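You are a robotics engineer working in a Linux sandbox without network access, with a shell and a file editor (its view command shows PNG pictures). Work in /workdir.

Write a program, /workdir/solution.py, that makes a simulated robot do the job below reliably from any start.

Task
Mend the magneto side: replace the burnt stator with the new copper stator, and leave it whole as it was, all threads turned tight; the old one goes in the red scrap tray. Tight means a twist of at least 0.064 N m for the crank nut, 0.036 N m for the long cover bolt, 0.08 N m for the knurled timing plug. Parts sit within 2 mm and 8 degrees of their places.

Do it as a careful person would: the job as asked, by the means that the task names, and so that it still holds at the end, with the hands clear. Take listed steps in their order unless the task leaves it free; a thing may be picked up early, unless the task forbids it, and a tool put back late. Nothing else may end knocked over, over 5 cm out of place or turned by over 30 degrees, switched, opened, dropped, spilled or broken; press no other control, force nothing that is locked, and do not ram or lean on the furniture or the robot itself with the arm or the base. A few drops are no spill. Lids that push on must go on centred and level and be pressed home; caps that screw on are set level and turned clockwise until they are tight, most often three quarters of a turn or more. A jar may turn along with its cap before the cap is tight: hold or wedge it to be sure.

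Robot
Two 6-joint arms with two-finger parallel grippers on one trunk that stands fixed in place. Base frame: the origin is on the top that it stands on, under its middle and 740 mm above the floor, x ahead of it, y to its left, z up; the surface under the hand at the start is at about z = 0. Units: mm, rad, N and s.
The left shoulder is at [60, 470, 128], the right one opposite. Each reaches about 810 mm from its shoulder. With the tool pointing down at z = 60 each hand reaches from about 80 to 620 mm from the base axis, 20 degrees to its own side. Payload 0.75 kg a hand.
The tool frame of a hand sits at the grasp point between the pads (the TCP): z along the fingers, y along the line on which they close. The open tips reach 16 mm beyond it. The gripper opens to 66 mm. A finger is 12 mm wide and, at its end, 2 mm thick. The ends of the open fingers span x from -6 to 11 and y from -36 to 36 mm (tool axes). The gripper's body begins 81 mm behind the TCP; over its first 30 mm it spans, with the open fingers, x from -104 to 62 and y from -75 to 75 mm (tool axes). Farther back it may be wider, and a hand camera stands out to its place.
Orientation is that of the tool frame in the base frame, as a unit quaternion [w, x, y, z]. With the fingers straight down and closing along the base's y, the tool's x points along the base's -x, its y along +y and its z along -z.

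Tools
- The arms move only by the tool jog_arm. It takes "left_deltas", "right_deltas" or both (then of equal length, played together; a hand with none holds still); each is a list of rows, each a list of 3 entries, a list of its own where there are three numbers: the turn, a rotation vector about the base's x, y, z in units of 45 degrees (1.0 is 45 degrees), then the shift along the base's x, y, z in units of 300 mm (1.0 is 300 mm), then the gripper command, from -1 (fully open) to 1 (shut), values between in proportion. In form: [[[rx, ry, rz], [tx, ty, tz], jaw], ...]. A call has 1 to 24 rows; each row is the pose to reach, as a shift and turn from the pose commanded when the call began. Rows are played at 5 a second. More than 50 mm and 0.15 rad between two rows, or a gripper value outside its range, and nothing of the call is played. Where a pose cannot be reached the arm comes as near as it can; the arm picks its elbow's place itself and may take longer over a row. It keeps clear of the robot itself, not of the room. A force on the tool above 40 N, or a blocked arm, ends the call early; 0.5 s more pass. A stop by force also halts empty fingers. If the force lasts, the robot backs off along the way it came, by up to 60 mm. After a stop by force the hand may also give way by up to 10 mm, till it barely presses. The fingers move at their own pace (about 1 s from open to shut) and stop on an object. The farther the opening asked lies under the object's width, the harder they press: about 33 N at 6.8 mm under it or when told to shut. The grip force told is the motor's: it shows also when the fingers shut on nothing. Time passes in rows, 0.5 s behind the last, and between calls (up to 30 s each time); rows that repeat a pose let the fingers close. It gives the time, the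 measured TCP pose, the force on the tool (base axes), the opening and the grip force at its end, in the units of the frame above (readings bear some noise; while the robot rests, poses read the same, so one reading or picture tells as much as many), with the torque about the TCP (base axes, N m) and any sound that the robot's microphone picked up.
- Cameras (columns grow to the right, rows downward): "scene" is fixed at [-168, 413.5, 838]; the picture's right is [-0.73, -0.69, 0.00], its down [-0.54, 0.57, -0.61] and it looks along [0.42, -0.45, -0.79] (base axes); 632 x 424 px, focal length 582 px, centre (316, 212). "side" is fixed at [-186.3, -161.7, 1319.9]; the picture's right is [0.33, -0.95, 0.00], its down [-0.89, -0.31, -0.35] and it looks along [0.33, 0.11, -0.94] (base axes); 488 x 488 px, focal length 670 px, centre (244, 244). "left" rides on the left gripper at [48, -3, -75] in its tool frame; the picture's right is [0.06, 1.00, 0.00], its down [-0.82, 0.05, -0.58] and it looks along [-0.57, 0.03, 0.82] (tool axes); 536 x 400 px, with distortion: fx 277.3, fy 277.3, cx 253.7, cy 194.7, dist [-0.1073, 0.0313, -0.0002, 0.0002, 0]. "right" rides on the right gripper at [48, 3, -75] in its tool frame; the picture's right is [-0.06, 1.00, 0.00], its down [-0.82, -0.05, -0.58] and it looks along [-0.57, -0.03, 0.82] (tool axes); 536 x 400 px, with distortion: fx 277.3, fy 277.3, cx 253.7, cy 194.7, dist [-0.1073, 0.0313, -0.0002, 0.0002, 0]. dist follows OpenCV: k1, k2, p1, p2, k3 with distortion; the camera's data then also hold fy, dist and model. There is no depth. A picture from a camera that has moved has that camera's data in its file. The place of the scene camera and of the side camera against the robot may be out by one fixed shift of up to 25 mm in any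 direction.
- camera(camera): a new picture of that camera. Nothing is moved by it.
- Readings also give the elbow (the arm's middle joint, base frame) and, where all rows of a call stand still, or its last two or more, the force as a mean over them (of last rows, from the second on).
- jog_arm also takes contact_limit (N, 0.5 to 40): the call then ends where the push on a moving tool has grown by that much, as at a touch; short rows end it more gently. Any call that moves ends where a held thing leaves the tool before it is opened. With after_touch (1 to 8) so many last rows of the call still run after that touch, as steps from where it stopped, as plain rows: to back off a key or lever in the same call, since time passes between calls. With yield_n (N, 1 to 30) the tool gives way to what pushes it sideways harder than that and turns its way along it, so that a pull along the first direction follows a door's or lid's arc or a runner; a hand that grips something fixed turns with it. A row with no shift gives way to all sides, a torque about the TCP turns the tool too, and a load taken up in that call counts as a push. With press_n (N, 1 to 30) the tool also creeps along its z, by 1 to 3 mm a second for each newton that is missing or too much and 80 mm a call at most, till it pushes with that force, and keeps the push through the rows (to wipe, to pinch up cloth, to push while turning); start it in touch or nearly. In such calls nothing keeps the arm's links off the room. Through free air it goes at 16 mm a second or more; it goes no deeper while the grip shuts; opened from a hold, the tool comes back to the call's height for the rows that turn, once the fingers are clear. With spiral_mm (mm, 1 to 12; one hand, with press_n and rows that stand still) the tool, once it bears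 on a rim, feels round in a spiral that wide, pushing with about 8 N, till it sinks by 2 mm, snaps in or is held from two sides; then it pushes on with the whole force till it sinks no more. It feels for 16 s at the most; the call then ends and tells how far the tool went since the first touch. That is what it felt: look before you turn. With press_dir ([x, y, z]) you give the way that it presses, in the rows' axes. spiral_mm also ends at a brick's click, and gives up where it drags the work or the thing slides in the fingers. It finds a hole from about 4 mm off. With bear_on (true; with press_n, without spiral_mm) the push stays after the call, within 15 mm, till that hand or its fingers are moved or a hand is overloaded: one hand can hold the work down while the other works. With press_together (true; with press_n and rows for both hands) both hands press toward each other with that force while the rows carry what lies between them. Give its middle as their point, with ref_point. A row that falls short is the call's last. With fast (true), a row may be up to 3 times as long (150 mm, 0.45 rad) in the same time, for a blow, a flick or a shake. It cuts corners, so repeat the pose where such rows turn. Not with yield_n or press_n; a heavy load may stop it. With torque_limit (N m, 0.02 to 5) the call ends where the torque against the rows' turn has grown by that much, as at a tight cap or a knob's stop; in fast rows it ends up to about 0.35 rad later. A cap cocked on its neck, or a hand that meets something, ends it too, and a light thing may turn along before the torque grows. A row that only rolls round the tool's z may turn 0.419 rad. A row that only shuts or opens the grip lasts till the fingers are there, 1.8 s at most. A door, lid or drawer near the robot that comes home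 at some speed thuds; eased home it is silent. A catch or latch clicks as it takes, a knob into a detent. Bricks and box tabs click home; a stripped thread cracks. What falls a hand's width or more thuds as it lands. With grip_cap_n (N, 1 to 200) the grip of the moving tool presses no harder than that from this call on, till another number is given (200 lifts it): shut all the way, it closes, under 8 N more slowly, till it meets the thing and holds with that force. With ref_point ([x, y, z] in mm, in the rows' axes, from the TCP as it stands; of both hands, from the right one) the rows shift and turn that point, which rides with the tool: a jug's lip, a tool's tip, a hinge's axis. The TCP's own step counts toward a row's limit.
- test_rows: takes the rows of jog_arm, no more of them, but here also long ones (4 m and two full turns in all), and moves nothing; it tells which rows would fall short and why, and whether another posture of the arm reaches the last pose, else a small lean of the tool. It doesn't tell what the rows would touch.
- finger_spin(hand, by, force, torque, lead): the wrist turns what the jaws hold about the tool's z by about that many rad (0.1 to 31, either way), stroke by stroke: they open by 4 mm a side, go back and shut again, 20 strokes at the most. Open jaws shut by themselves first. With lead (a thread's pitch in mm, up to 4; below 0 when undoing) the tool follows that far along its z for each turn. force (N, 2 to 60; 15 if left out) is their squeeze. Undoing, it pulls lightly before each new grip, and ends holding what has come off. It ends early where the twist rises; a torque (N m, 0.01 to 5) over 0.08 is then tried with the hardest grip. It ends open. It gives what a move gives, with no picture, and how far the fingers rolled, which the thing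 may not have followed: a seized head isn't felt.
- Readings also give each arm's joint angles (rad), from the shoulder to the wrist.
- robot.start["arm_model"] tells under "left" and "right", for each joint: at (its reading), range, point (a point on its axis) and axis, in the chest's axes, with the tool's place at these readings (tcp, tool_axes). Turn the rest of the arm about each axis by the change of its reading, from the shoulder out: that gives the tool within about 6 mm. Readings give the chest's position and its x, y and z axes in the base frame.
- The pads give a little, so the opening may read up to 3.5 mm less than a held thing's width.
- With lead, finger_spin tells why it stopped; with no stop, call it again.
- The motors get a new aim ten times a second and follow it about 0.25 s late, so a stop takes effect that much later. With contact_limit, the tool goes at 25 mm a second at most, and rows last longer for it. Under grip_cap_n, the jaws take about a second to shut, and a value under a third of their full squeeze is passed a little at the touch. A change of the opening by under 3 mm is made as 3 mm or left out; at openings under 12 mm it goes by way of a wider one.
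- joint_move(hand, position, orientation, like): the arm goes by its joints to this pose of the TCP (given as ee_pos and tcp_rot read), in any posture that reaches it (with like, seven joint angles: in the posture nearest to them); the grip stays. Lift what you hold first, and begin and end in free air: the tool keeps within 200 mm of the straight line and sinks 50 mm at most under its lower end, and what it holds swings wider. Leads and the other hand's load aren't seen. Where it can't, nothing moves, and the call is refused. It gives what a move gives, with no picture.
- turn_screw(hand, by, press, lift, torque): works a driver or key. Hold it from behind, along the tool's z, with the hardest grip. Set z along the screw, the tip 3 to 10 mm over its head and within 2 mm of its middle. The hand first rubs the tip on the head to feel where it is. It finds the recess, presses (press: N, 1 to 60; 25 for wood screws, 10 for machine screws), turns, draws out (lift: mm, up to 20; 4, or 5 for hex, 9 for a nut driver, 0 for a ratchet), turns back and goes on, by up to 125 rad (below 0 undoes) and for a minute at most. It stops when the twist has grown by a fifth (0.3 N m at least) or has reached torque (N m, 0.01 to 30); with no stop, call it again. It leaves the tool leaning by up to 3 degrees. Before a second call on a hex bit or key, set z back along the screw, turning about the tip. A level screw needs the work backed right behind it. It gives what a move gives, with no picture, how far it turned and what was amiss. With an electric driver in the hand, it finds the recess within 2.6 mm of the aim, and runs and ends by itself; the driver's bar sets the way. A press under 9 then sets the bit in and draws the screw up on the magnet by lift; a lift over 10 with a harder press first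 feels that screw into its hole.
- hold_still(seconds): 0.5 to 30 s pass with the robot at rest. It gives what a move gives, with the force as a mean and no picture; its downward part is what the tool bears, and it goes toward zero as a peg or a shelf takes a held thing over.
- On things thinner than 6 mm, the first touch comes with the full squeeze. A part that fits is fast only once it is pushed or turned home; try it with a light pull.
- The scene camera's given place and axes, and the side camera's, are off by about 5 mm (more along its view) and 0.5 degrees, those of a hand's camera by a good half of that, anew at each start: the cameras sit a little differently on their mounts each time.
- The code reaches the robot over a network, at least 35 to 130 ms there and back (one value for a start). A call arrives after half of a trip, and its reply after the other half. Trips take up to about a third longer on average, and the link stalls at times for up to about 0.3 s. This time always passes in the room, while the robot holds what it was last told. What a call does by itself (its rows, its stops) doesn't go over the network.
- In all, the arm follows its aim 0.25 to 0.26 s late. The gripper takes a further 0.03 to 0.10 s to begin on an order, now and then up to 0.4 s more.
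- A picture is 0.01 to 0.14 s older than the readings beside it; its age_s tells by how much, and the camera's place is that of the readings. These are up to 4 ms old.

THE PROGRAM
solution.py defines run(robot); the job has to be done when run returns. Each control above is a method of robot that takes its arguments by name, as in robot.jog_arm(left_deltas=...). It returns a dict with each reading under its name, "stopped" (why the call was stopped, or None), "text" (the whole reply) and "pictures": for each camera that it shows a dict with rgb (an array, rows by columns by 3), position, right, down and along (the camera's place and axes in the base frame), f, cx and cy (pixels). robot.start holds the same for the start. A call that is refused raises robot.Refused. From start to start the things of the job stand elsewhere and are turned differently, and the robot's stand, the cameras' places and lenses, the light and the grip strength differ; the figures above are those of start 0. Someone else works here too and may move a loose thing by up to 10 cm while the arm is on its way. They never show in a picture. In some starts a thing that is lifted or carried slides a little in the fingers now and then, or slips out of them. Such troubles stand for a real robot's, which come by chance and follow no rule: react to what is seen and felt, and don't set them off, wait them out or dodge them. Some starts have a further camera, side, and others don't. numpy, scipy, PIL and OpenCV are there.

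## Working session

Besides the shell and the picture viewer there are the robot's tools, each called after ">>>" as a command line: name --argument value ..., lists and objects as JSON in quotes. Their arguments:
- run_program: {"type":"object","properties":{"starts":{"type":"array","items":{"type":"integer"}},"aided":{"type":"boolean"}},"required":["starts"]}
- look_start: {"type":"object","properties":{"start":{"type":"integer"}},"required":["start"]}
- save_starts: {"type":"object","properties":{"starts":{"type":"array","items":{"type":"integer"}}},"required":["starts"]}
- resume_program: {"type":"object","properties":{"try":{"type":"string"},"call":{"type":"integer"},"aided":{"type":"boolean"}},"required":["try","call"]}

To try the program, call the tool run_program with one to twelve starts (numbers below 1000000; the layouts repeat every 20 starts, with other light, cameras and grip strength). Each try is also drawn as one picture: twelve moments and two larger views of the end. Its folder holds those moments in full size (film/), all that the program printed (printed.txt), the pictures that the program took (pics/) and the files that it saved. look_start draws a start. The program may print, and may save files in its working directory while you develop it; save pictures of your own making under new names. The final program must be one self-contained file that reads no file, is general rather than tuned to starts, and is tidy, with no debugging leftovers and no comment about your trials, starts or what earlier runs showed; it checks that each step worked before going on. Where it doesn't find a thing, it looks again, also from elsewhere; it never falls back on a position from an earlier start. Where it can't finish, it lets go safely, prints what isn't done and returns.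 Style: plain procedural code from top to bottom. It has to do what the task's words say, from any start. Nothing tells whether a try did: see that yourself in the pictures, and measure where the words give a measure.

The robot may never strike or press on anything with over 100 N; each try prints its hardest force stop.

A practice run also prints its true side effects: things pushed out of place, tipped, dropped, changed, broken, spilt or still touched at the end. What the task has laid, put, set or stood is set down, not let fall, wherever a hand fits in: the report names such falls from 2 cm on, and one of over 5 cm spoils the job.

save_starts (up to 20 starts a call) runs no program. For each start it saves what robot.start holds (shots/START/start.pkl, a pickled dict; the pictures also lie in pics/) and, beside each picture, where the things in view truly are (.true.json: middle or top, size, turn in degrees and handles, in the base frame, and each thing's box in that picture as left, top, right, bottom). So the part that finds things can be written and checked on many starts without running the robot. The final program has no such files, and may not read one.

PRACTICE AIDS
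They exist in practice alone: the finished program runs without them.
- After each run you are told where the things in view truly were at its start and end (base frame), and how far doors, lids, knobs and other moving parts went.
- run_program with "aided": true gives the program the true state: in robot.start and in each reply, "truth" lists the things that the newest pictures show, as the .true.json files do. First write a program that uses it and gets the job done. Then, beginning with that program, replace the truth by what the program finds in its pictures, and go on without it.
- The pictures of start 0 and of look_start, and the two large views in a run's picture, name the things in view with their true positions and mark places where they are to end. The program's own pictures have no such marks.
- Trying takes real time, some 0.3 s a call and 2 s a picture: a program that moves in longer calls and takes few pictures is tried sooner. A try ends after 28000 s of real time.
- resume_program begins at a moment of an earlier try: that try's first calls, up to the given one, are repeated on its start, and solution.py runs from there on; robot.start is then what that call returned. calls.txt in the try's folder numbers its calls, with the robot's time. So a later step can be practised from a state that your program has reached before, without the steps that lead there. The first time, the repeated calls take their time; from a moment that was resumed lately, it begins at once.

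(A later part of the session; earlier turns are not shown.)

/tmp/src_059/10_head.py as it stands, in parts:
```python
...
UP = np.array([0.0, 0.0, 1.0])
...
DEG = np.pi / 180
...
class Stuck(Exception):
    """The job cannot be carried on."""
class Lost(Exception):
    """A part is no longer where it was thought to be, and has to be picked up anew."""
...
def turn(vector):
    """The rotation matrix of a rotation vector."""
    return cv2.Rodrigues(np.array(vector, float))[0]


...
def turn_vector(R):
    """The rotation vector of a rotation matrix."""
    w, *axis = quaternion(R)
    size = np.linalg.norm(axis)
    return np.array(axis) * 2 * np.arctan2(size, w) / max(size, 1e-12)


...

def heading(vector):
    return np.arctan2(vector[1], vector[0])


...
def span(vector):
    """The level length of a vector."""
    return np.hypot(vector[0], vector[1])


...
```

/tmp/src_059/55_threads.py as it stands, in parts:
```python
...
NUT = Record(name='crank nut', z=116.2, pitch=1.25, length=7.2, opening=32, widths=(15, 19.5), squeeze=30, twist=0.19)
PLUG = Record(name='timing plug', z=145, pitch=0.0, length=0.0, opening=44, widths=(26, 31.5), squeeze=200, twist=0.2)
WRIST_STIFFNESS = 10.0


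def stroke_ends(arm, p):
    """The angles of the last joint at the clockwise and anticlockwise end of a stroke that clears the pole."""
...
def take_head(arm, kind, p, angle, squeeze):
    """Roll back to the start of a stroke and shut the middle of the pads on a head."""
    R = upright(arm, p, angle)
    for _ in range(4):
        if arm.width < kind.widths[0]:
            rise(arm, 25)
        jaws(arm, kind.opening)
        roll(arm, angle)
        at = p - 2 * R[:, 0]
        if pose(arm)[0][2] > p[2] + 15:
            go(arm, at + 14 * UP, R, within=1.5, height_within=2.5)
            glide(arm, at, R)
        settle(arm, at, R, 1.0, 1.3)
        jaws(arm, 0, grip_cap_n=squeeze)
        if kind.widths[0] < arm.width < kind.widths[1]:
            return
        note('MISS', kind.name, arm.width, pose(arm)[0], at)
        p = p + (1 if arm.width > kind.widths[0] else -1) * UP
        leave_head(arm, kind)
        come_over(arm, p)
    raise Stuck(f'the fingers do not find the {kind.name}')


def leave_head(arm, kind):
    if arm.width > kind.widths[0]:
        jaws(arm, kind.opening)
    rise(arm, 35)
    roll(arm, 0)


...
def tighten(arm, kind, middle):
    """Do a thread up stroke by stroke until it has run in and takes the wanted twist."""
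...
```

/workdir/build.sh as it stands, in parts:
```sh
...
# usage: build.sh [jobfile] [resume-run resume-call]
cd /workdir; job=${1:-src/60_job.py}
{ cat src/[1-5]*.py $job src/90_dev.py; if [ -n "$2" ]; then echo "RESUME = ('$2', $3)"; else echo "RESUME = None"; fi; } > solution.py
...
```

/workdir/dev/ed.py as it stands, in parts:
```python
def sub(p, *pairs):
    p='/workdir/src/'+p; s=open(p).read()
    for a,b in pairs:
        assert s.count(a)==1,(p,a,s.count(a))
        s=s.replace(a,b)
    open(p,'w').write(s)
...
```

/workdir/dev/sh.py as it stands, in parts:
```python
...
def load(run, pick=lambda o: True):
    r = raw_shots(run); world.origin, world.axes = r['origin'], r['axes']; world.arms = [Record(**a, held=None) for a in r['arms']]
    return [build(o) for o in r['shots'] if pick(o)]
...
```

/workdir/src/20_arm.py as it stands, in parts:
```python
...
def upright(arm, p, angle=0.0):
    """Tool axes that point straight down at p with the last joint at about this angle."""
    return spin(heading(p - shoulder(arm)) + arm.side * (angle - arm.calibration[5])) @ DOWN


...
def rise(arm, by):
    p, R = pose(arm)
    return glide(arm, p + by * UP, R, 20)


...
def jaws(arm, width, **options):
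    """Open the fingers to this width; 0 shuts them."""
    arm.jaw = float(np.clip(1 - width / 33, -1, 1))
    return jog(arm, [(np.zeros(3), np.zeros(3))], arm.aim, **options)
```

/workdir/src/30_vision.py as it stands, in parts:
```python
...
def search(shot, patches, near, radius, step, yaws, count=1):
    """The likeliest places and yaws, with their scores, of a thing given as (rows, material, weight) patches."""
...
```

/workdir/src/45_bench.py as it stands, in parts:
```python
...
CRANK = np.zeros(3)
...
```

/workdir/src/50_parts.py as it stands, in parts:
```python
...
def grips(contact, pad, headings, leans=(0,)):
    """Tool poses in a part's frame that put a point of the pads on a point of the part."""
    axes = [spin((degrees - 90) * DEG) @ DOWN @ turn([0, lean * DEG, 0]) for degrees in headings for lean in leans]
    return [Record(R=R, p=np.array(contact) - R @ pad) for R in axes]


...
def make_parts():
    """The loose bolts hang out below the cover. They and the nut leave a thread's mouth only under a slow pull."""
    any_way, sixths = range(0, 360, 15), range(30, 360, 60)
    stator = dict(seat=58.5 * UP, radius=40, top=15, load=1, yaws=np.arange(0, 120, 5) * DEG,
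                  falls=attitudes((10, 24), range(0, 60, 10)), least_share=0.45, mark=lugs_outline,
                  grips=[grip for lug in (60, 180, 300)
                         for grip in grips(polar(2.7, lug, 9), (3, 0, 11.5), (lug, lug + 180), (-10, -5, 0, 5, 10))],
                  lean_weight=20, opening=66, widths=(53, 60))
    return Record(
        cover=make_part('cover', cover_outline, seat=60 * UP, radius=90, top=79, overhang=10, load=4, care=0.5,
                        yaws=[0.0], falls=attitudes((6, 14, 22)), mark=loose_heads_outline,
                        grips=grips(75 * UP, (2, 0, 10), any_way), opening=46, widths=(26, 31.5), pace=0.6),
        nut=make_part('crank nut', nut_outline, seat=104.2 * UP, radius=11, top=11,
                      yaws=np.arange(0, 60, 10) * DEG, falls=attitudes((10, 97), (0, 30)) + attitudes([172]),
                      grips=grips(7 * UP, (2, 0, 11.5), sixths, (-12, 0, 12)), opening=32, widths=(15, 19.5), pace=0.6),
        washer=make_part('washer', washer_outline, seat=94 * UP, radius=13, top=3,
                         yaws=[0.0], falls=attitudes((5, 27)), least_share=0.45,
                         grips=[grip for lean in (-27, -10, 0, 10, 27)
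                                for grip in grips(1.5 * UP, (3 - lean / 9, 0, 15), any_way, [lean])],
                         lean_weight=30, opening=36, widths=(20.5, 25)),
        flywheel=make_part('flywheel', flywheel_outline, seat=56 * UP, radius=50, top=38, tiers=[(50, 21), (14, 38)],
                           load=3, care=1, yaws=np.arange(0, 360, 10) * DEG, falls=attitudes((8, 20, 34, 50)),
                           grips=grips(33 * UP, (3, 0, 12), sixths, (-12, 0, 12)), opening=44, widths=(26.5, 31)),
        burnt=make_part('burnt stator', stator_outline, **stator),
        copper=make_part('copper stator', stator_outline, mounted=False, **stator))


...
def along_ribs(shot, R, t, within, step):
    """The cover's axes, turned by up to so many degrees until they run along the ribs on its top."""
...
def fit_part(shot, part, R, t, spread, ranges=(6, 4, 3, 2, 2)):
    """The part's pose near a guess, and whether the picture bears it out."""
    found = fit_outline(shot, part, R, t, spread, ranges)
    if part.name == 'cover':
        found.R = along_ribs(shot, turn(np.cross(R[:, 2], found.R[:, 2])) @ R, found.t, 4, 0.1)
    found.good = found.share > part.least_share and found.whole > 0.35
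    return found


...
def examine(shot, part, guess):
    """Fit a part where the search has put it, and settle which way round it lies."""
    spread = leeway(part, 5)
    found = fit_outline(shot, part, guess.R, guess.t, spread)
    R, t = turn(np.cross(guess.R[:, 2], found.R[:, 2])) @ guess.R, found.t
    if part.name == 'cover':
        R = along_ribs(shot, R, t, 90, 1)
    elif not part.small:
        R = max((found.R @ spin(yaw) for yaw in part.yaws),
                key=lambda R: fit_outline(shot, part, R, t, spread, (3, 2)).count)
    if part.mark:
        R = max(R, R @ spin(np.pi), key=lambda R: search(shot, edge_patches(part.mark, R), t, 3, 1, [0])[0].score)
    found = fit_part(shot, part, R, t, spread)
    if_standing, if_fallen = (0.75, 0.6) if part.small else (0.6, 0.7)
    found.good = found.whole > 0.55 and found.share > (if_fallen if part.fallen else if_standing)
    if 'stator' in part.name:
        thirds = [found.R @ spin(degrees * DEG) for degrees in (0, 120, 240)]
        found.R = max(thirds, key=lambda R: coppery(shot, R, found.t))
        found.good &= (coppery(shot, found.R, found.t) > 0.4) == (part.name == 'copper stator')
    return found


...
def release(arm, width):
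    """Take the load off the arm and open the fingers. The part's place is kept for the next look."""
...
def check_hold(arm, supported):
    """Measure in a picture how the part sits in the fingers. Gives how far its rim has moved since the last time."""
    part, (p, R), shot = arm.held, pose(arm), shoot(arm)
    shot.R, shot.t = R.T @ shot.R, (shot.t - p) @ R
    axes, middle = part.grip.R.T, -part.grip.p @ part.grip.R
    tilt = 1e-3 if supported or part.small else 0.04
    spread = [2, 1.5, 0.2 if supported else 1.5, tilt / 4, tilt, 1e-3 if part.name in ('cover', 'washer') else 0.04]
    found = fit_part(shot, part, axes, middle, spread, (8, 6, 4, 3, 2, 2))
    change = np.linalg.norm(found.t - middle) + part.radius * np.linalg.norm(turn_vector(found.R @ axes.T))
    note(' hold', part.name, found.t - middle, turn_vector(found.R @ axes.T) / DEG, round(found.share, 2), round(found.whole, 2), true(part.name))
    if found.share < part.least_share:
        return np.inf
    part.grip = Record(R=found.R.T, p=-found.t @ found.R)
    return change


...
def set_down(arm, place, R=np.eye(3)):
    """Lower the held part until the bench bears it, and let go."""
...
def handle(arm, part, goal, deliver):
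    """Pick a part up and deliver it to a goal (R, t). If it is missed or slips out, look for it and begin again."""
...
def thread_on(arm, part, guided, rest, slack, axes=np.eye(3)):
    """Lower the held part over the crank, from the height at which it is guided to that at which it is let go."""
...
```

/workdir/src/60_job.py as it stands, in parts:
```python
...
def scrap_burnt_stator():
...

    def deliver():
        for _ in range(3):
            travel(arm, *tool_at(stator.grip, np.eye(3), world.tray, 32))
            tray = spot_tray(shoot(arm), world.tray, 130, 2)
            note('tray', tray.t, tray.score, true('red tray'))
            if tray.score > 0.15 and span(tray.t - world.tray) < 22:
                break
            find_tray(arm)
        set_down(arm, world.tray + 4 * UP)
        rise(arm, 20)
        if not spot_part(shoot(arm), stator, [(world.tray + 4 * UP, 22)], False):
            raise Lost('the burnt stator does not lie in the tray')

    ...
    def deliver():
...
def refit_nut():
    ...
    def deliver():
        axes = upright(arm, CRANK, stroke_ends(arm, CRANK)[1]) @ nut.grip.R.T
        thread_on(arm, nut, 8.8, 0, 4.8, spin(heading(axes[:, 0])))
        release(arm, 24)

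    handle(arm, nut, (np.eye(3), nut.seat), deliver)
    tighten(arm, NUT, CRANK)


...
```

View /tmp/m.png

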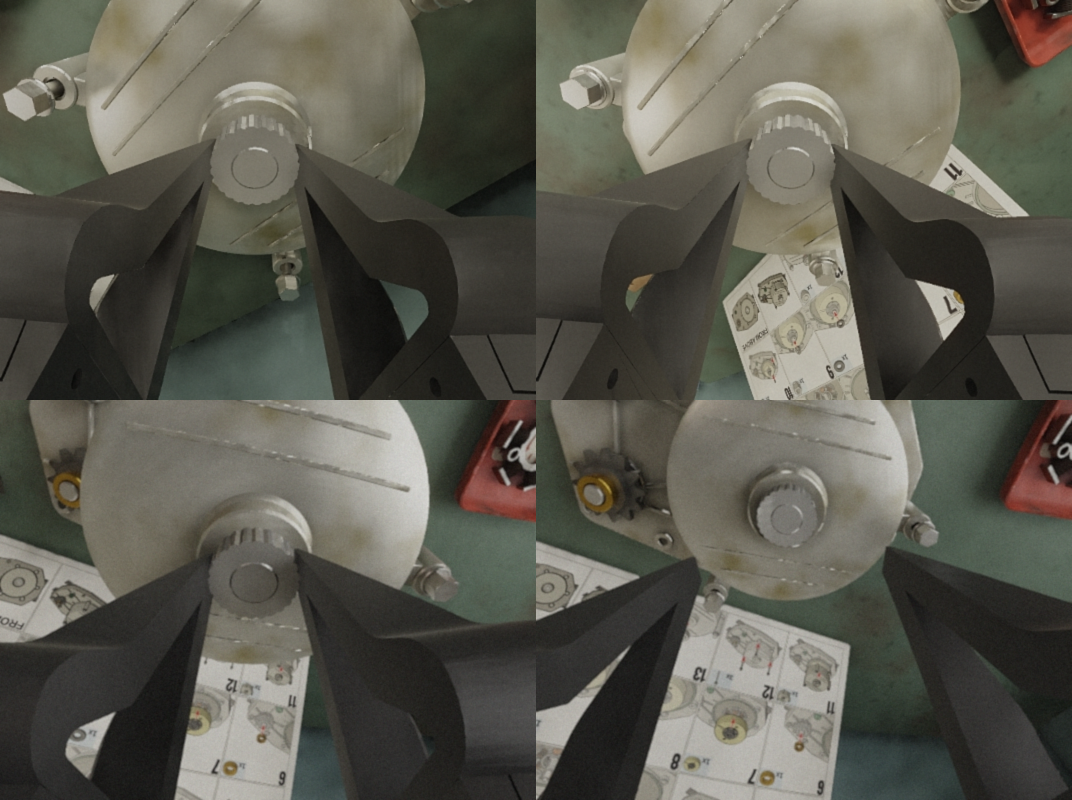

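```bash
cd /workdir; python - <<'EOF'
import re,glob,numpy as np
np.set_printoptions(precision=2,suppress=True)
D={}
for f in glob.glob('runs/080_*/log.txt')+glob.glob('runs/07[56]_*/log.txt')+glob.glob('runs/05[067]_*/log.txt'):
    s=open(f).read()
    for name in ('copper stator','flywheel','washer','crank nut','cover'):
        m=re.search(r'over %s \[(.*?)\] T\[(.*?)\]'%name,s)
        if m: D.setdefault(name,[]).append([float(x) for x in m[2].split(',')][:2])
    m=re.search(r'lies cover \[(.*?)\].*T\[(.*?)\]',s)
    if m and abs(float(m[1].split()[2]))<2: D.setdefault('lies',[]).append([float(x) for x in m[1].split()[:2]]+[float(x) for x in m[2].split(',')[:2]])
for k,v in D.items(): print(k,len(v),np.mean(v,0),np.std(v,0))
st=[]
import pickle
for f in glob.glob('runs/080_*/rec.pkl')+glob.glob('runs/07[56]_*/rec.pkl'):
    T=pickle.load(open(f,'rb'))[2]['truth']; c=[np.array(t['centre']) for t in T if 'plug' in t['name']][0]
    b=[np.array(t['centre'])-c for t in T if 'bolt' in t['name']]
    if len(b)==3: st.append(np.r_[np.mean(b,0)[:2],[np.array(t['centre'])-c for t in T if 'domed' in t['name']][0][:2]])
print(np.mean(st,0))
EOF
cat dev/switch.py
```

```text
copper stator 57 [-0.09 -0.05] [0.47 0.54]
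flywheel 56 [-0.04 -0.05] [0.6  0.51]
washer 56 [-0.23  0.14] [0.46 0.77]
crank nut 56 [ 0.07 -0.29] [0.46 0.8 ]
cover 55 [-0.89  8.55] [0.41 0.5 ]
lies 54 [-0.03 -0.21 -0.81  8.48] [0.4  0.54 0.43 0.5 ]
[ 0.    0.16 -1.    9.  ]
"""usage: switch.py RUN CALL 'statements': replay RUN with its own program up to CALL, then go on with the present source"""
import sys,glob
run,n,todo=sys.argv[1],int(sys.argv[2]),sys.argv[3]
old=open(f'/workdir/runs/{run}/solution.py').read(); old=old[:old.rindex('RESUME = ')]
new=''.join(open(f).read() for f in sorted(glob.glob('/workdir/src/[1-6]*.py'))).replace('world = Record()\n','').replace('def run(robot):','def new_run(robot):')
open('/workdir/solution.py','w').write(old+f'''
RESUME = ({run!r}, {n})
NEW = {new!r}
class Switch(BaseException): pass
old_call = call
def call(control, **k):
    r = old_call(control, **k)
    if DEV.calls == {n}: raise Switch()
    return r
def run(robot):
    DEV.out = open('log.txt', 'w')
    try:
        try: real_run(DevRobot(robot, RESUME))
        except Switch: pass
        exec(NEW, globals())
        for name, part in vars(make_parts()).items():
            mine = getattr(world.parts, name)
            for key, value in vars(part).items():
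                if key not in ('R', 't', 'mounted', 'placed', 'fallen', 'grip', 'failed'): setattr(mine, key, value)
        note('SWITCH')
        exec({todo!r}, globals())
        note('DONE')
    except SystemExit: pass
    except Exception as e: note('CRASH', repr(e), [(f.name, f.lineno) for f in traceback.extract_tb(e.__traceback__)]); print('CRASH', repr(e))
''')
```

```bash
cd /workdir; cat > /tmp/w/e.py <<'EOF'
exec(open('dev/ed.py').read())
sub('50_parts.py',
("""    if part.name == 'cover':
        found.R = along_ribs(shot, turn(np.cross(R[:, 2], found.R[:, 2])) @ R, found.t, 4, 0.1)
""",
"""    if part.name == 'cover':
        found.R = along_ribs(shot, tilted_like(R, found.R), found.t, 4, 0.1)
"""),
("""    R, t = turn(np.cross(guess.R[:, 2], found.R[:, 2])) @ guess.R, found.t
""", """    R, t = tilted_like(guess.R, found.R), found.t
"""),
("""    found = fit_part(shot, part, axes, middle, spread, (8, 6, 4, 3, 2, 2))
""",
"""    found = fit_part(shot, part, axes, middle, spread, (8, 6, 4, 3, 2, 2))
    if part.name == 'cover' and not supported and abs(turn_vector(axes.T @ found.R)[2]) < 1.2 * DEG:
        # Glints on the ribs can feign so slight a turn.
        found.R = tilted_like(axes, found.R)
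"""),
("grips(7 * UP, (2, 0, 11.5), sixths, (-12, 0, 12))", "grips(7 * UP, (2, 0, 12.2), sixths, (-12, 0, 12))"))
sub('10_head.py',
("""def heading(vector):""", '''def tilted_like(R, other):
    """These axes, tilted a little so that their z lies along that of the others."""
    return turn(np.cross(R[:, 2], other[:, 2])) @ R


def heading(vector):'''))
sub('55_threads.py',
("WRIST_STIFFNESS = 10.0\n", """WRIST_STIFFNESS = 10.0
# Fingers that show a smaller opening hold nothing. They may stand beside a head, so they rise before they open.
EMPTY = 3
"""),
("""        if arm.width < kind.widths[0]:
            rise(arm, 25)
""", """        if arm.width < EMPTY:
            rise(arm, 25)
"""),
("""    if arm.width > kind.widths[0]:
        jaws(arm, kind.opening)
    rise(arm, 35)
""", """    if arm.width > EMPTY:
        jaws(arm, kind.opening)
    rise(arm, 35)
"""),
("raise Stuck(f'the fingers do not find the {kind.name}')", "raise Lost(f'the fingers do not find the {kind.name}')"))
sub('60_job.py',
("""    def deliver():
        axes = upright(arm, CRANK, stroke_ends(arm, CRANK)[1]) @ nut.grip.R.T
""", """    def deliver():
        if arm.width > 17.2 and span(nut.t) > 20:
            set_down(arm, nut.spot)
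            raise Lost('the crank nut is not held by its flats')
        axes = upright(arm, CRANK, stroke_ends(arm, CRANK)[1]) @ nut.grip.R.T
"""),
("""        release(arm, 24)

    handle(arm, nut, (np.eye(3), nut.seat), deliver)
    tighten(arm, NUT, CRANK)
""", """        release(arm, 24)
        tighten(arm, NUT, CRANK)

    handle(arm, nut, (np.eye(3), nut.seat), deliver)
"""))
EOF
python /tmp/w/e.py; sed -i 's/        if arm.width > 17.2 and span(nut.t) > 20:/        if arm.width > 17.2:/' src/60_job.py; ./final.sh
python dev/switch.py 080_start559 651 '
arm, nut = world.arm, world.parts.nut
grip = choose_grip(arm, nut, [(nut.R, nut.t), (np.eye(3), nut.seat)])
for dz in (2, 1, 0.5, 0, -0.5, -1, -1.5, -2):
    jaws(arm, 32); go(arm, *tool_at(grip, nut.R, nut.t, dz), height_within=0.4); jaws(arm, 0, grip_cap_n=200)
    note("dz", dz, arm.width, pose(arm)[0], true("crank nut"))
jaws(arm, 32); rise(arm, 40)
refit_nut(); refit_cover()
'
```

```text
1948 solution.py
```

>>> resume_program --try "080_start559" --call 651 --aided true

```text
start 559: the program ran to its end; ended at 1287 s after 159 calls; force stops 0; side effects: none; picture: runs/081_start559/film.png
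truly, at the start (base frame, mm): small sprocket middle [220.0, -122.0, 69.0], turned -90.0 degrees; domed magneto cover middle [194.0, 19.0, 94.0], turned -90.0 degrees; oil seal middle [220.0, -122.0, 55.0], turned -90.0 degrees; neutral switch middle [150.0, -115.0, 64.0], turned -90.0 degrees; copper stator middle [91.0, -296.0, 8.0], turned 107.0 degrees; sprocket collar middle [220.0, -122.0, 81.0], turned -90.0 degrees; long cover bolt middle [266.0, -27.0, 88.0], turned -90.0 degrees; long cover bolt middle [192.0, 90.0, 88.0], turned -90.0 degrees; long cover bolt middle [127.0, -32.0, 88.0], turned -90.0 degrees; knurled timing plug middle [195.0, 10.0, 130.0], turned -90.0 degrees; mag scrap top [169.0, 278.0, 4.0], turned -76.0 degrees; leaflet middle [479.0, -59.0, 133.0], turned -95.0 degrees; red scrap tray middle [169.0, 278.0, 11.0], turned -76.0 degrees
truly, at the end (base frame, mm): small sprocket middle [220.0, -122.0, 69.0], turned -90.0 degrees; domed magneto cover middle [194.0, 19.0, 94.0], turned -90.0 degrees; oil seal middle [220.0, -122.0, 55.0], turned -90.0 degrees; neutral switch middle [150.0, -115.0, 64.0], turned -90.0 degrees; copper stator middle [195.0, 10.0, 66.0], turned -90.0 degrees; sprocket collar middle [220.0, -122.0, 81.0], turned -90.0 degrees; long cover bolt middle [266.0, -27.0, 94.0], turned 100.0 degrees; long cover bolt middle [192.0, 90.0, 94.0], turned 78.0 degrees; long cover bolt middle [127.0, -32.0, 94.0], turned -96.0 degrees; knurled timing plug middle [195.0, 10.0, 130.0], turned -90.0 degrees; burnt stator middle [182.0, 278.0, 12.0], turned -84.0 degrees; mag scrap top [169.0, 278.0, 4.0], turned -76.0 degrees; leaflet middle [479.0, -59.0, 133.0], turned -95.0 degrees; red scrap tray middle [169.0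, 278.0, 11.0], turned -76.0 degrees
```

```bash
cd /workdir; awk '/SWITCH/{p=1} p' runs/081_start559/log.txt | sed 's/ \+/ /g' | grep -v "guess\|again\|twist" | cut -c1-150 | head -34
```

```text
[651 1021] SWITCH
[657 1049] dz 2 16.2 [159. 231.83 21.62] T[155, 232, 6] y179 t0
[662 1055] dz 1 16.2 [159.18 231.84 20.75] T[154, 232, 6] y179 t0
[667 1062] dz 0.5 16.2 [159.17 231.02 20.16] T[155, 231, 6] y178 t0
[672 1068] dz 0 16.2 [159.47 231.25 19.68] T[155, 231, 6] y178 t0
[678 1075] dz -0.5 16.2 [159.17 231.94 19.33] T[155, 232, 6] y179 t0
[681 1078] dz -1 18.7 [159.26 231.49 18.34] T[154, 231, 6] y-163 t1
[684 1082] dz -1.5 18.5 [159.52 231.77 18.41] T[155, 232, 6] y-158 t0
[687 1086] dz -2 18.5 [159.04 230.46 17.79] T[155, 230, 6] y-159 t0
[694 1096] found crank nut [156.71 228.35 -0.34] 21.3 t 0 T[155, 230, 6] y-159 t0
[694 1096] grip [-0. 0. -1.] -9 0.1
[707 1112] shut crank nut 16.2 [156.07 227.33 19.77] T[155, 230, 6] y-159 t0
[708 1112] hold crank nut [ 0.14 -0.13 -0.03] [ 0. -0. -0.02] 1.0 0.73 T[155, 230, 6] y-159 t0
[720 1135] over crank nut [ 0.27 1.77 130.38] T[0, -2, 117] y24 t0
[722 1137] rests crank nut 3.8 [ 0.8 2.13 127.22] T[0, -1, 115] y24 t3
[774 1239] tight crank nut left -0.4 T[0, 0, 103] y22 t0
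[781 1250] found cover [239.96 426.41 2.67] -0.5 t 0 T[236, 437, 34] y0 t0
[781 1250] grip [ 0. -0. -1.] 44 0.0
[792 1264] shut cover 27.7 [240.65 426.24 87.03] T[236, 437, 34] y0 t0
[793 1264] hold cover [-0.26 -0.23 0.09] [ 0. -0.03 -0.1 ] 0.89 0.46 T[236, 437, 34] y0 t0
[797 1271] hold cover [-0.16 0.01 -0.01] [ 0.01 -0.09 0. ] 0.89 0.46 T[-4, 10, 164] y0 t1
[804 1281] over cover [ 1.5 -0.43 158.83] T[-1, 9, 107] y0 t0
[804 1281] rests cover 1.3 [ 1.5 -0.43 158.83] T[-1, 9, 107] y0 t0
[810 1287] lies cover [-0.01 -0.08 -0.06] [0.07 0.15 0.1 ] 0.94 0.71 T[-1, 9, 94] y0 t0
[810 1287] DONE
```

```bash
cd /workdir; python - <<'EOF'
import re,glob,numpy as np
ok=[];top=[]
for f in sorted(glob.glob('runs/0[4-8]*_start*/log.txt')):
    s=open(f).read()
    if '== refit and tighten' not in s: continue
    s=s[s.index('== refit and tighten'):]; s=s.split('== refit the cover')[0]
    ms=re.findall(r'rests crank nut (\S+) \[.*?\] T\[(.*?)\] y\S+ t(\d+)',s)
    if not ms: continue
    if int(ms[0][1].split(',')[2])<=111: ok.append(float(ms[0][0]))
    else: top.append((f[5:-8],ms,'tight' in s.split('\n',1)[1], s.count('MISS')))
print(len(ok),np.percentile(ok,[0,5,50,95,100]), sorted(ok)[-5:])
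for t in top: print(*t)
EOF
```

```text
70 [-1.    -0.455  0.25   1.655  2.5  ] [1.6, 1.7, 1.7, 1.7, 2.5]
047_start308 [('2.9', '0, -1, 114', '4')] True 0
047_start309 [('6.0', '0, -1, 114', '3'), ('2.0', '0, 0, 110', '0')] True 0
056_start402 [('4.5', '0, -1, 115', '0')] True 1
067_start2000 [('3.8', '0, -1, 114', '0')] True 0
075_start511 [('4.5', '0, 1, 115', '0')] True 0
075_start512 [('4.5', '1, 2, 115', '1')] True 0
075_start516 [('4.0', '0, -1, 114', '0')] True 0
076_start528 [('4.8', '0, -1, 115', '4')] True 0
076_start533 [('4.2', '0, -1, 114', '0')] True 0
080_start554 [('4.8', '0, -1, 114', '0'), ('0.4', '0, 0, 110', '0')] True 0
080_start559 [('3.1', '-1, -3, 115', '9')] True 4
081_start559 [('3.8', '0, -1, 115', '3')] True 0
```

```bash
cd /workdir; cat > /tmp/w/e.py <<'EOF'
exec(open('dev/ed.py').read())
sub('50_parts.py', ("(2, 0, 12.2)", "(2, 0, 12.8)"))
sub('55_threads.py', ("z=116.2", "z=116.8"))
sub('60_job.py', ("thread_on(arm, nut, 8.8, 0, 4.8,", "thread_on(arm, nut, 8.8, 0, 2.8,"))
EOF
python /tmp/w/e.py; ./final.sh; cp solution.py /tmp/final_082.py
python dev/switch.py 080_start559 681 '
arm, nut = world.arm, world.parts.nut
try: tighten(arm, NUT, CRANK)
except Lost as e: note("LOST", e)
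release(arm, 66); nut.mounted = span(nut.t) < 80; rise(arm, 20)
refit_nut()
'
```

```text
1948 solution.py
```

>>> resume_program --try "080_start559" --call 681 --aided true

```text
start 559: the program ran to its end; ended at 2049 s after 518 calls; force stops 1, the hardest at 47 N; side effects: none; picture: runs/082_start559/film.png
truly, at the start (base frame, mm): small sprocket middle [220.0, -122.0, 69.0], turned -90.0 degrees; domed magneto cover middle [194.0, 19.0, 94.0], turned -90.0 degrees; oil seal middle [220.0, -122.0, 55.0], turned -90.0 degrees; neutral switch middle [150.0, -115.0, 64.0], turned -90.0 degrees; copper stator middle [91.0, -296.0, 8.0], turned 107.0 degrees; sprocket collar middle [220.0, -122.0, 81.0], turned -90.0 degrees; long cover bolt middle [266.0, -27.0, 88.0], turned -90.0 degrees; long cover bolt middle [192.0, 90.0, 88.0], turned -90.0 degrees; long cover bolt middle [127.0, -32.0, 88.0], turned -90.0 degrees; knurled timing plug middle [195.0, 10.0, 130.0], turned -90.0 degrees; mag scrap top [169.0, 278.0, 4.0], turned -76.0 degrees; leaflet middle [479.0, -59.0, 133.0], turned -95.0 degrees; red scrap tray middle [169.0, 278.0, 11.0], turned -76.0 degrees
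truly, at the end (base frame, mm): small flywheel middle [195.0, 10.0, 75.0], turned -90.0 degrees; thick washer middle [195.0, 9.0, 96.0], turned -82.0 degrees; small sprocket middle [220.0, -122.0, 69.0], turned -90.0 degrees; hollow dowel middle [259.0, 60.0, 60.0], turned -90.0 degrees; hollow dowel middle [125.0, 51.0, 60.0], turned -91.0 degrees; domed magneto cover middle [431.0, 447.0, 34.0], turned -90.0 degrees; oil seal middle [220.0, -122.0, 55.0], turned -90.0 degrees; neutral switch middle [150.0, -115.0, 64.0], turned -90.0 degrees; pick-up coil middle [253.0, 10.0, 64.0], turned -90.0 degrees; sprocket collar middle [220.0, -122.0, 81.0], turned -90.0 degrees; crank nut middle [180.0, -94.0, 59.0], turned -169.0 degrees; long cover bolt middle [364.0, 397.0, 37.0], turned -89.0 degrees; knurled timing plug middle [432.0, 438.0, 70.0], turned -90.0 degrees; burnt stator middle [182.0, 278.0, 12.0], turned -84.0 degrees; mag scrap top [169.0, 278.0, 4.0], turned -76.0 degrees; red scrap tray middle [169.0, 278.0, 11.0], turned -76.0 degrees
CRASH Stuck('the crank nut could not be moved')
```

```bash
cd /workdir && ls runs | tail -5 && awk '/SWITCH/{p=1} p' runs/082_start559/log.txt | head -60
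```

```text
080_start553
080_start554
080_start559
081_start559
082_start559
[681 1060] SWITCH
[689 1095] MISS crank nut 9.2 [  0.4    1.75 124.7 ] [  0.23   1.99 124.  ]
[695 1102] sight left 13 225 0.99 [-0.22 -0.06  0.04] [0.02 0.03 0.05]
[705 1116] MISS crank nut 9.2 [  0.79   2.38 122.49] [  0.23   1.99 123.  ]
[711 1123] sight left 14 223 0.98 [-0.06  0.21 -0.04] [ 0.05 -0.04 -0.01]
[723 1140] MISS crank nut 9.2 [  0.65   1.33 122.41] [  0.23   1.99 122.  ]
[729 1148] sight left 15 221 0.98 [ 0.28 -0.02 -0.03] [-0.05 -0.08  0.06]
[734 1154] MISS crank nut 9.2 [  0.64   2.09 119.36] [  0.23   1.99 121.  ]
[740 1162] sight left 16 224 0.98 [-0.09  0.2  -0.06] [ 0.01  0.   -0.  ]
[740 1162] LOST the fingers do not find the crank nut
[745 1167] sight left 17 236 0.99 [ 0.03 -0.06 -0.1 ] [ 0.06 -0.11 -0.  ]
[764 1192] shut crank nut 9.2 [  1.71  -1.63 125.33] T[-15, -104, 59] y-79 t102
[773 1203] shut crank nut 9.2 [  1.2   -1.09 123.62] T[-15, -104, 59] y-79 t102
[777 1208] sight left 18 232 1.0 [-0.11 -0.04 -0.07] [ 0.04 -0.08  0.04]
[801 1240] shut crank nut 9.4 [  0.77  -0.37 121.39] T[-15, -104, 59] y-79 t102
[812 1254] shut crank nut 9.2 [  1.2   -0.93 121.87] T[-15, -104, 59] y-79 t102
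[816 1258] sight left 19 234 0.99 [-0.21  0.04 -0.18] [0.07 0.02 0.07]
[824 1269] shut crank nut 9.4 [  1.74  -1.72 119.75] T[-15, -104, 59] y-79 t102
[830 1276]  guess crank nut [246.34  76.98  -0.01] 28.1 t 0 0.57 0.57 36 False
[830 1276]  guess crank nut [ 239.76 -204.54    0.36] 45.8 t 0 0.39 0.39 33 False
[832 1281]  guess crank nut [236.9   -6.     0.27] 25.9 t 0 0.59 0.59 38 False
[832 1281]  guess crank nut [ 224.89 -230.41    0.26] 7.8 t 0 0.32 0.32 27 False
[852 1327]  change [-32.5  17.5  82.5] 0.09 T[-15, -104, 59] y-79 t102
[854 1331]  guess crank nut [-44.87  24.43  95.87] -111.6 t 102 0.54 0.54 35 False
[854 1331]  guess crank nut [-47.19  16.29  95.36] -99.0 t 96 0.53 0.53 26 False
[856 1336]  guess crank nut [-33.67  33.6   95.19] -146.2 t 94 0.61 0.61 30 True
[856 1336]  guess crank nut [-38.73  32.54  95.68] -148.4 t 85 0.5 0.5 22 False
[856 1336] found crank nut [-33.67  33.6   95.19] -146.2 t 94 T[-15, -104, 59] y-79 t102
[856 1336]  grip [ 0.42 -0.57 -0.71] 36 0.1
[859 1342]  again [-2.91  0.09  1.22] -150.3 t 93 0.24 0.24
[864 1348]  guess crank nut [ 226.21 -192.41    0.32] 54.8 t 0 0.51 0.51 43 False
[864 1348]  guess crank nut [  52.93 -218.16   -0.43] -0.8 t 0 0.58 0.17 14 False
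[866 1353]  guess crank nut [-63.89 209.1    0.87] 50.2 t 0 0.48 0.48 31 False
[866 1353]  guess crank nut [213.29  78.68  -0.71] 7.3 t 0 0.44 0.44 28 False
[886 1399]  change [ 1.5 35.5 82.5] 0.09 T[-15, -104, 59] y-79 t102
[888 1403]  guess crank nut [14.4  49.   93.93] 143.5 t 103 0.68 0.68 41 True
[888 1403]  guess crank nut [10.65 21.45 94.45] -34.4 t 92 0.6 0.6 36 False
[888 1403] found crank nut [14.4  49.   93.93] 143.5 t 103 T[-15, -104, 59] y-79 t102
[888 1403]  grip [-0.34 -0.62 -0.71] -29 0.2
[891 1409]  again [-0.76 -1.01  0.38] 146.3 t 98 0.4 0.4
[896 1416]  guess crank nut [245.64  71.2   -0.77] 19.2 t 0 0.59 0.59 38 False
[896 1416]  guess crank nut [ 265.94 -185.94   -0.47] 7.9 t 0 0.57 0.57 45 False
[898 1421]  guess crank nut [245.04  80.46  -0.5 ] 25.9 t 0 0.62 0.62 40 False
[898 1421]  guess crank nut [269.34 110.37   0.7 ] 19.0 t 0 0.44 0.44 28 False
[918 1466]  change [ 5.5 37.5 82.5] 0.08 T[-15, -104, 59] y-79 t102
[920 1470]  guess crank nut [13.65 50.25 95.38] 141.5 t 106 0.57 0.57 37 False
[920 1470]  guess crank nut [-3.23 23.28 92.82] 8.0 t 97 0.56 0.56 48 False
[922 1474]  guess crank nut [-2.82 21.13 93.56] 5.9 t 82 0.54 0.54 32 False
[922 1474]  guess crank nut [-9.33 44.5  95.89] 7.6 t 90 0.31 0.31 20 False
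[925 1482]  guess crank nut [-2.16 47.26 96.14] -167.9 t 89 0.69 0.69 34 True
[925 1482]  guess crank nut [-6.42 24.56 95.71] -179.3 t 96 0.39 0.39 17 False
[925 1482] found crank nut [-2.16 47.26 96.14] -167.9 t 89 T[-15, -104, 59] y-79 t102
[925 1482]  grip [-0. -0. -1.] 12 0.0
[928 1488]  again [-3.22 -0.17  0.56] -174.0 t 92 0.32 0.32
[933 1492]  guess crank nut [246.22  71.44  -0.36] 20.0 t 0 0.56 0.56 36 False
[933 1492]  guess crank nut [230.66  75.24  -0.59] 40.6 t 0 0.45 0.45 29 False
[935 1497]  guess crank nut [245.21  80.07  -0.6 ] 23.5 t 0 0.59 0.59 38 False
[935 1497]  guess crank nut [-49.16 243.78   4.98] 21.7 t 0 0.59 0.59 38 False
[955 1543]  change [ 9.5 35.5 82.5] 0.09 T[-15, -104, 59] y-79 t102
[957 1547]  guess crank nut [15.96 49.02 94.55] 142.6 t 105 0.63 0.63 38 True
```

```bash
cd /workdir && ./final.sh && wc -l solution.py && cmp solution.py /tmp/final_082.py; cat final.sh
```

```text
1948 solution.py
1948 solution.py
#!/bin/bash
# the program without the development notes
cd /workdir; cat src/[1-6]*.py | grep -v "^ *note(\|: note(" > solution.py; python -m py_compile solution.py
grep -n "note(\|true(\|DEV" solution.py; awk 'length>120{print FILENAME": "FNR": "length}' solution.py; wc -l solution.py
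```

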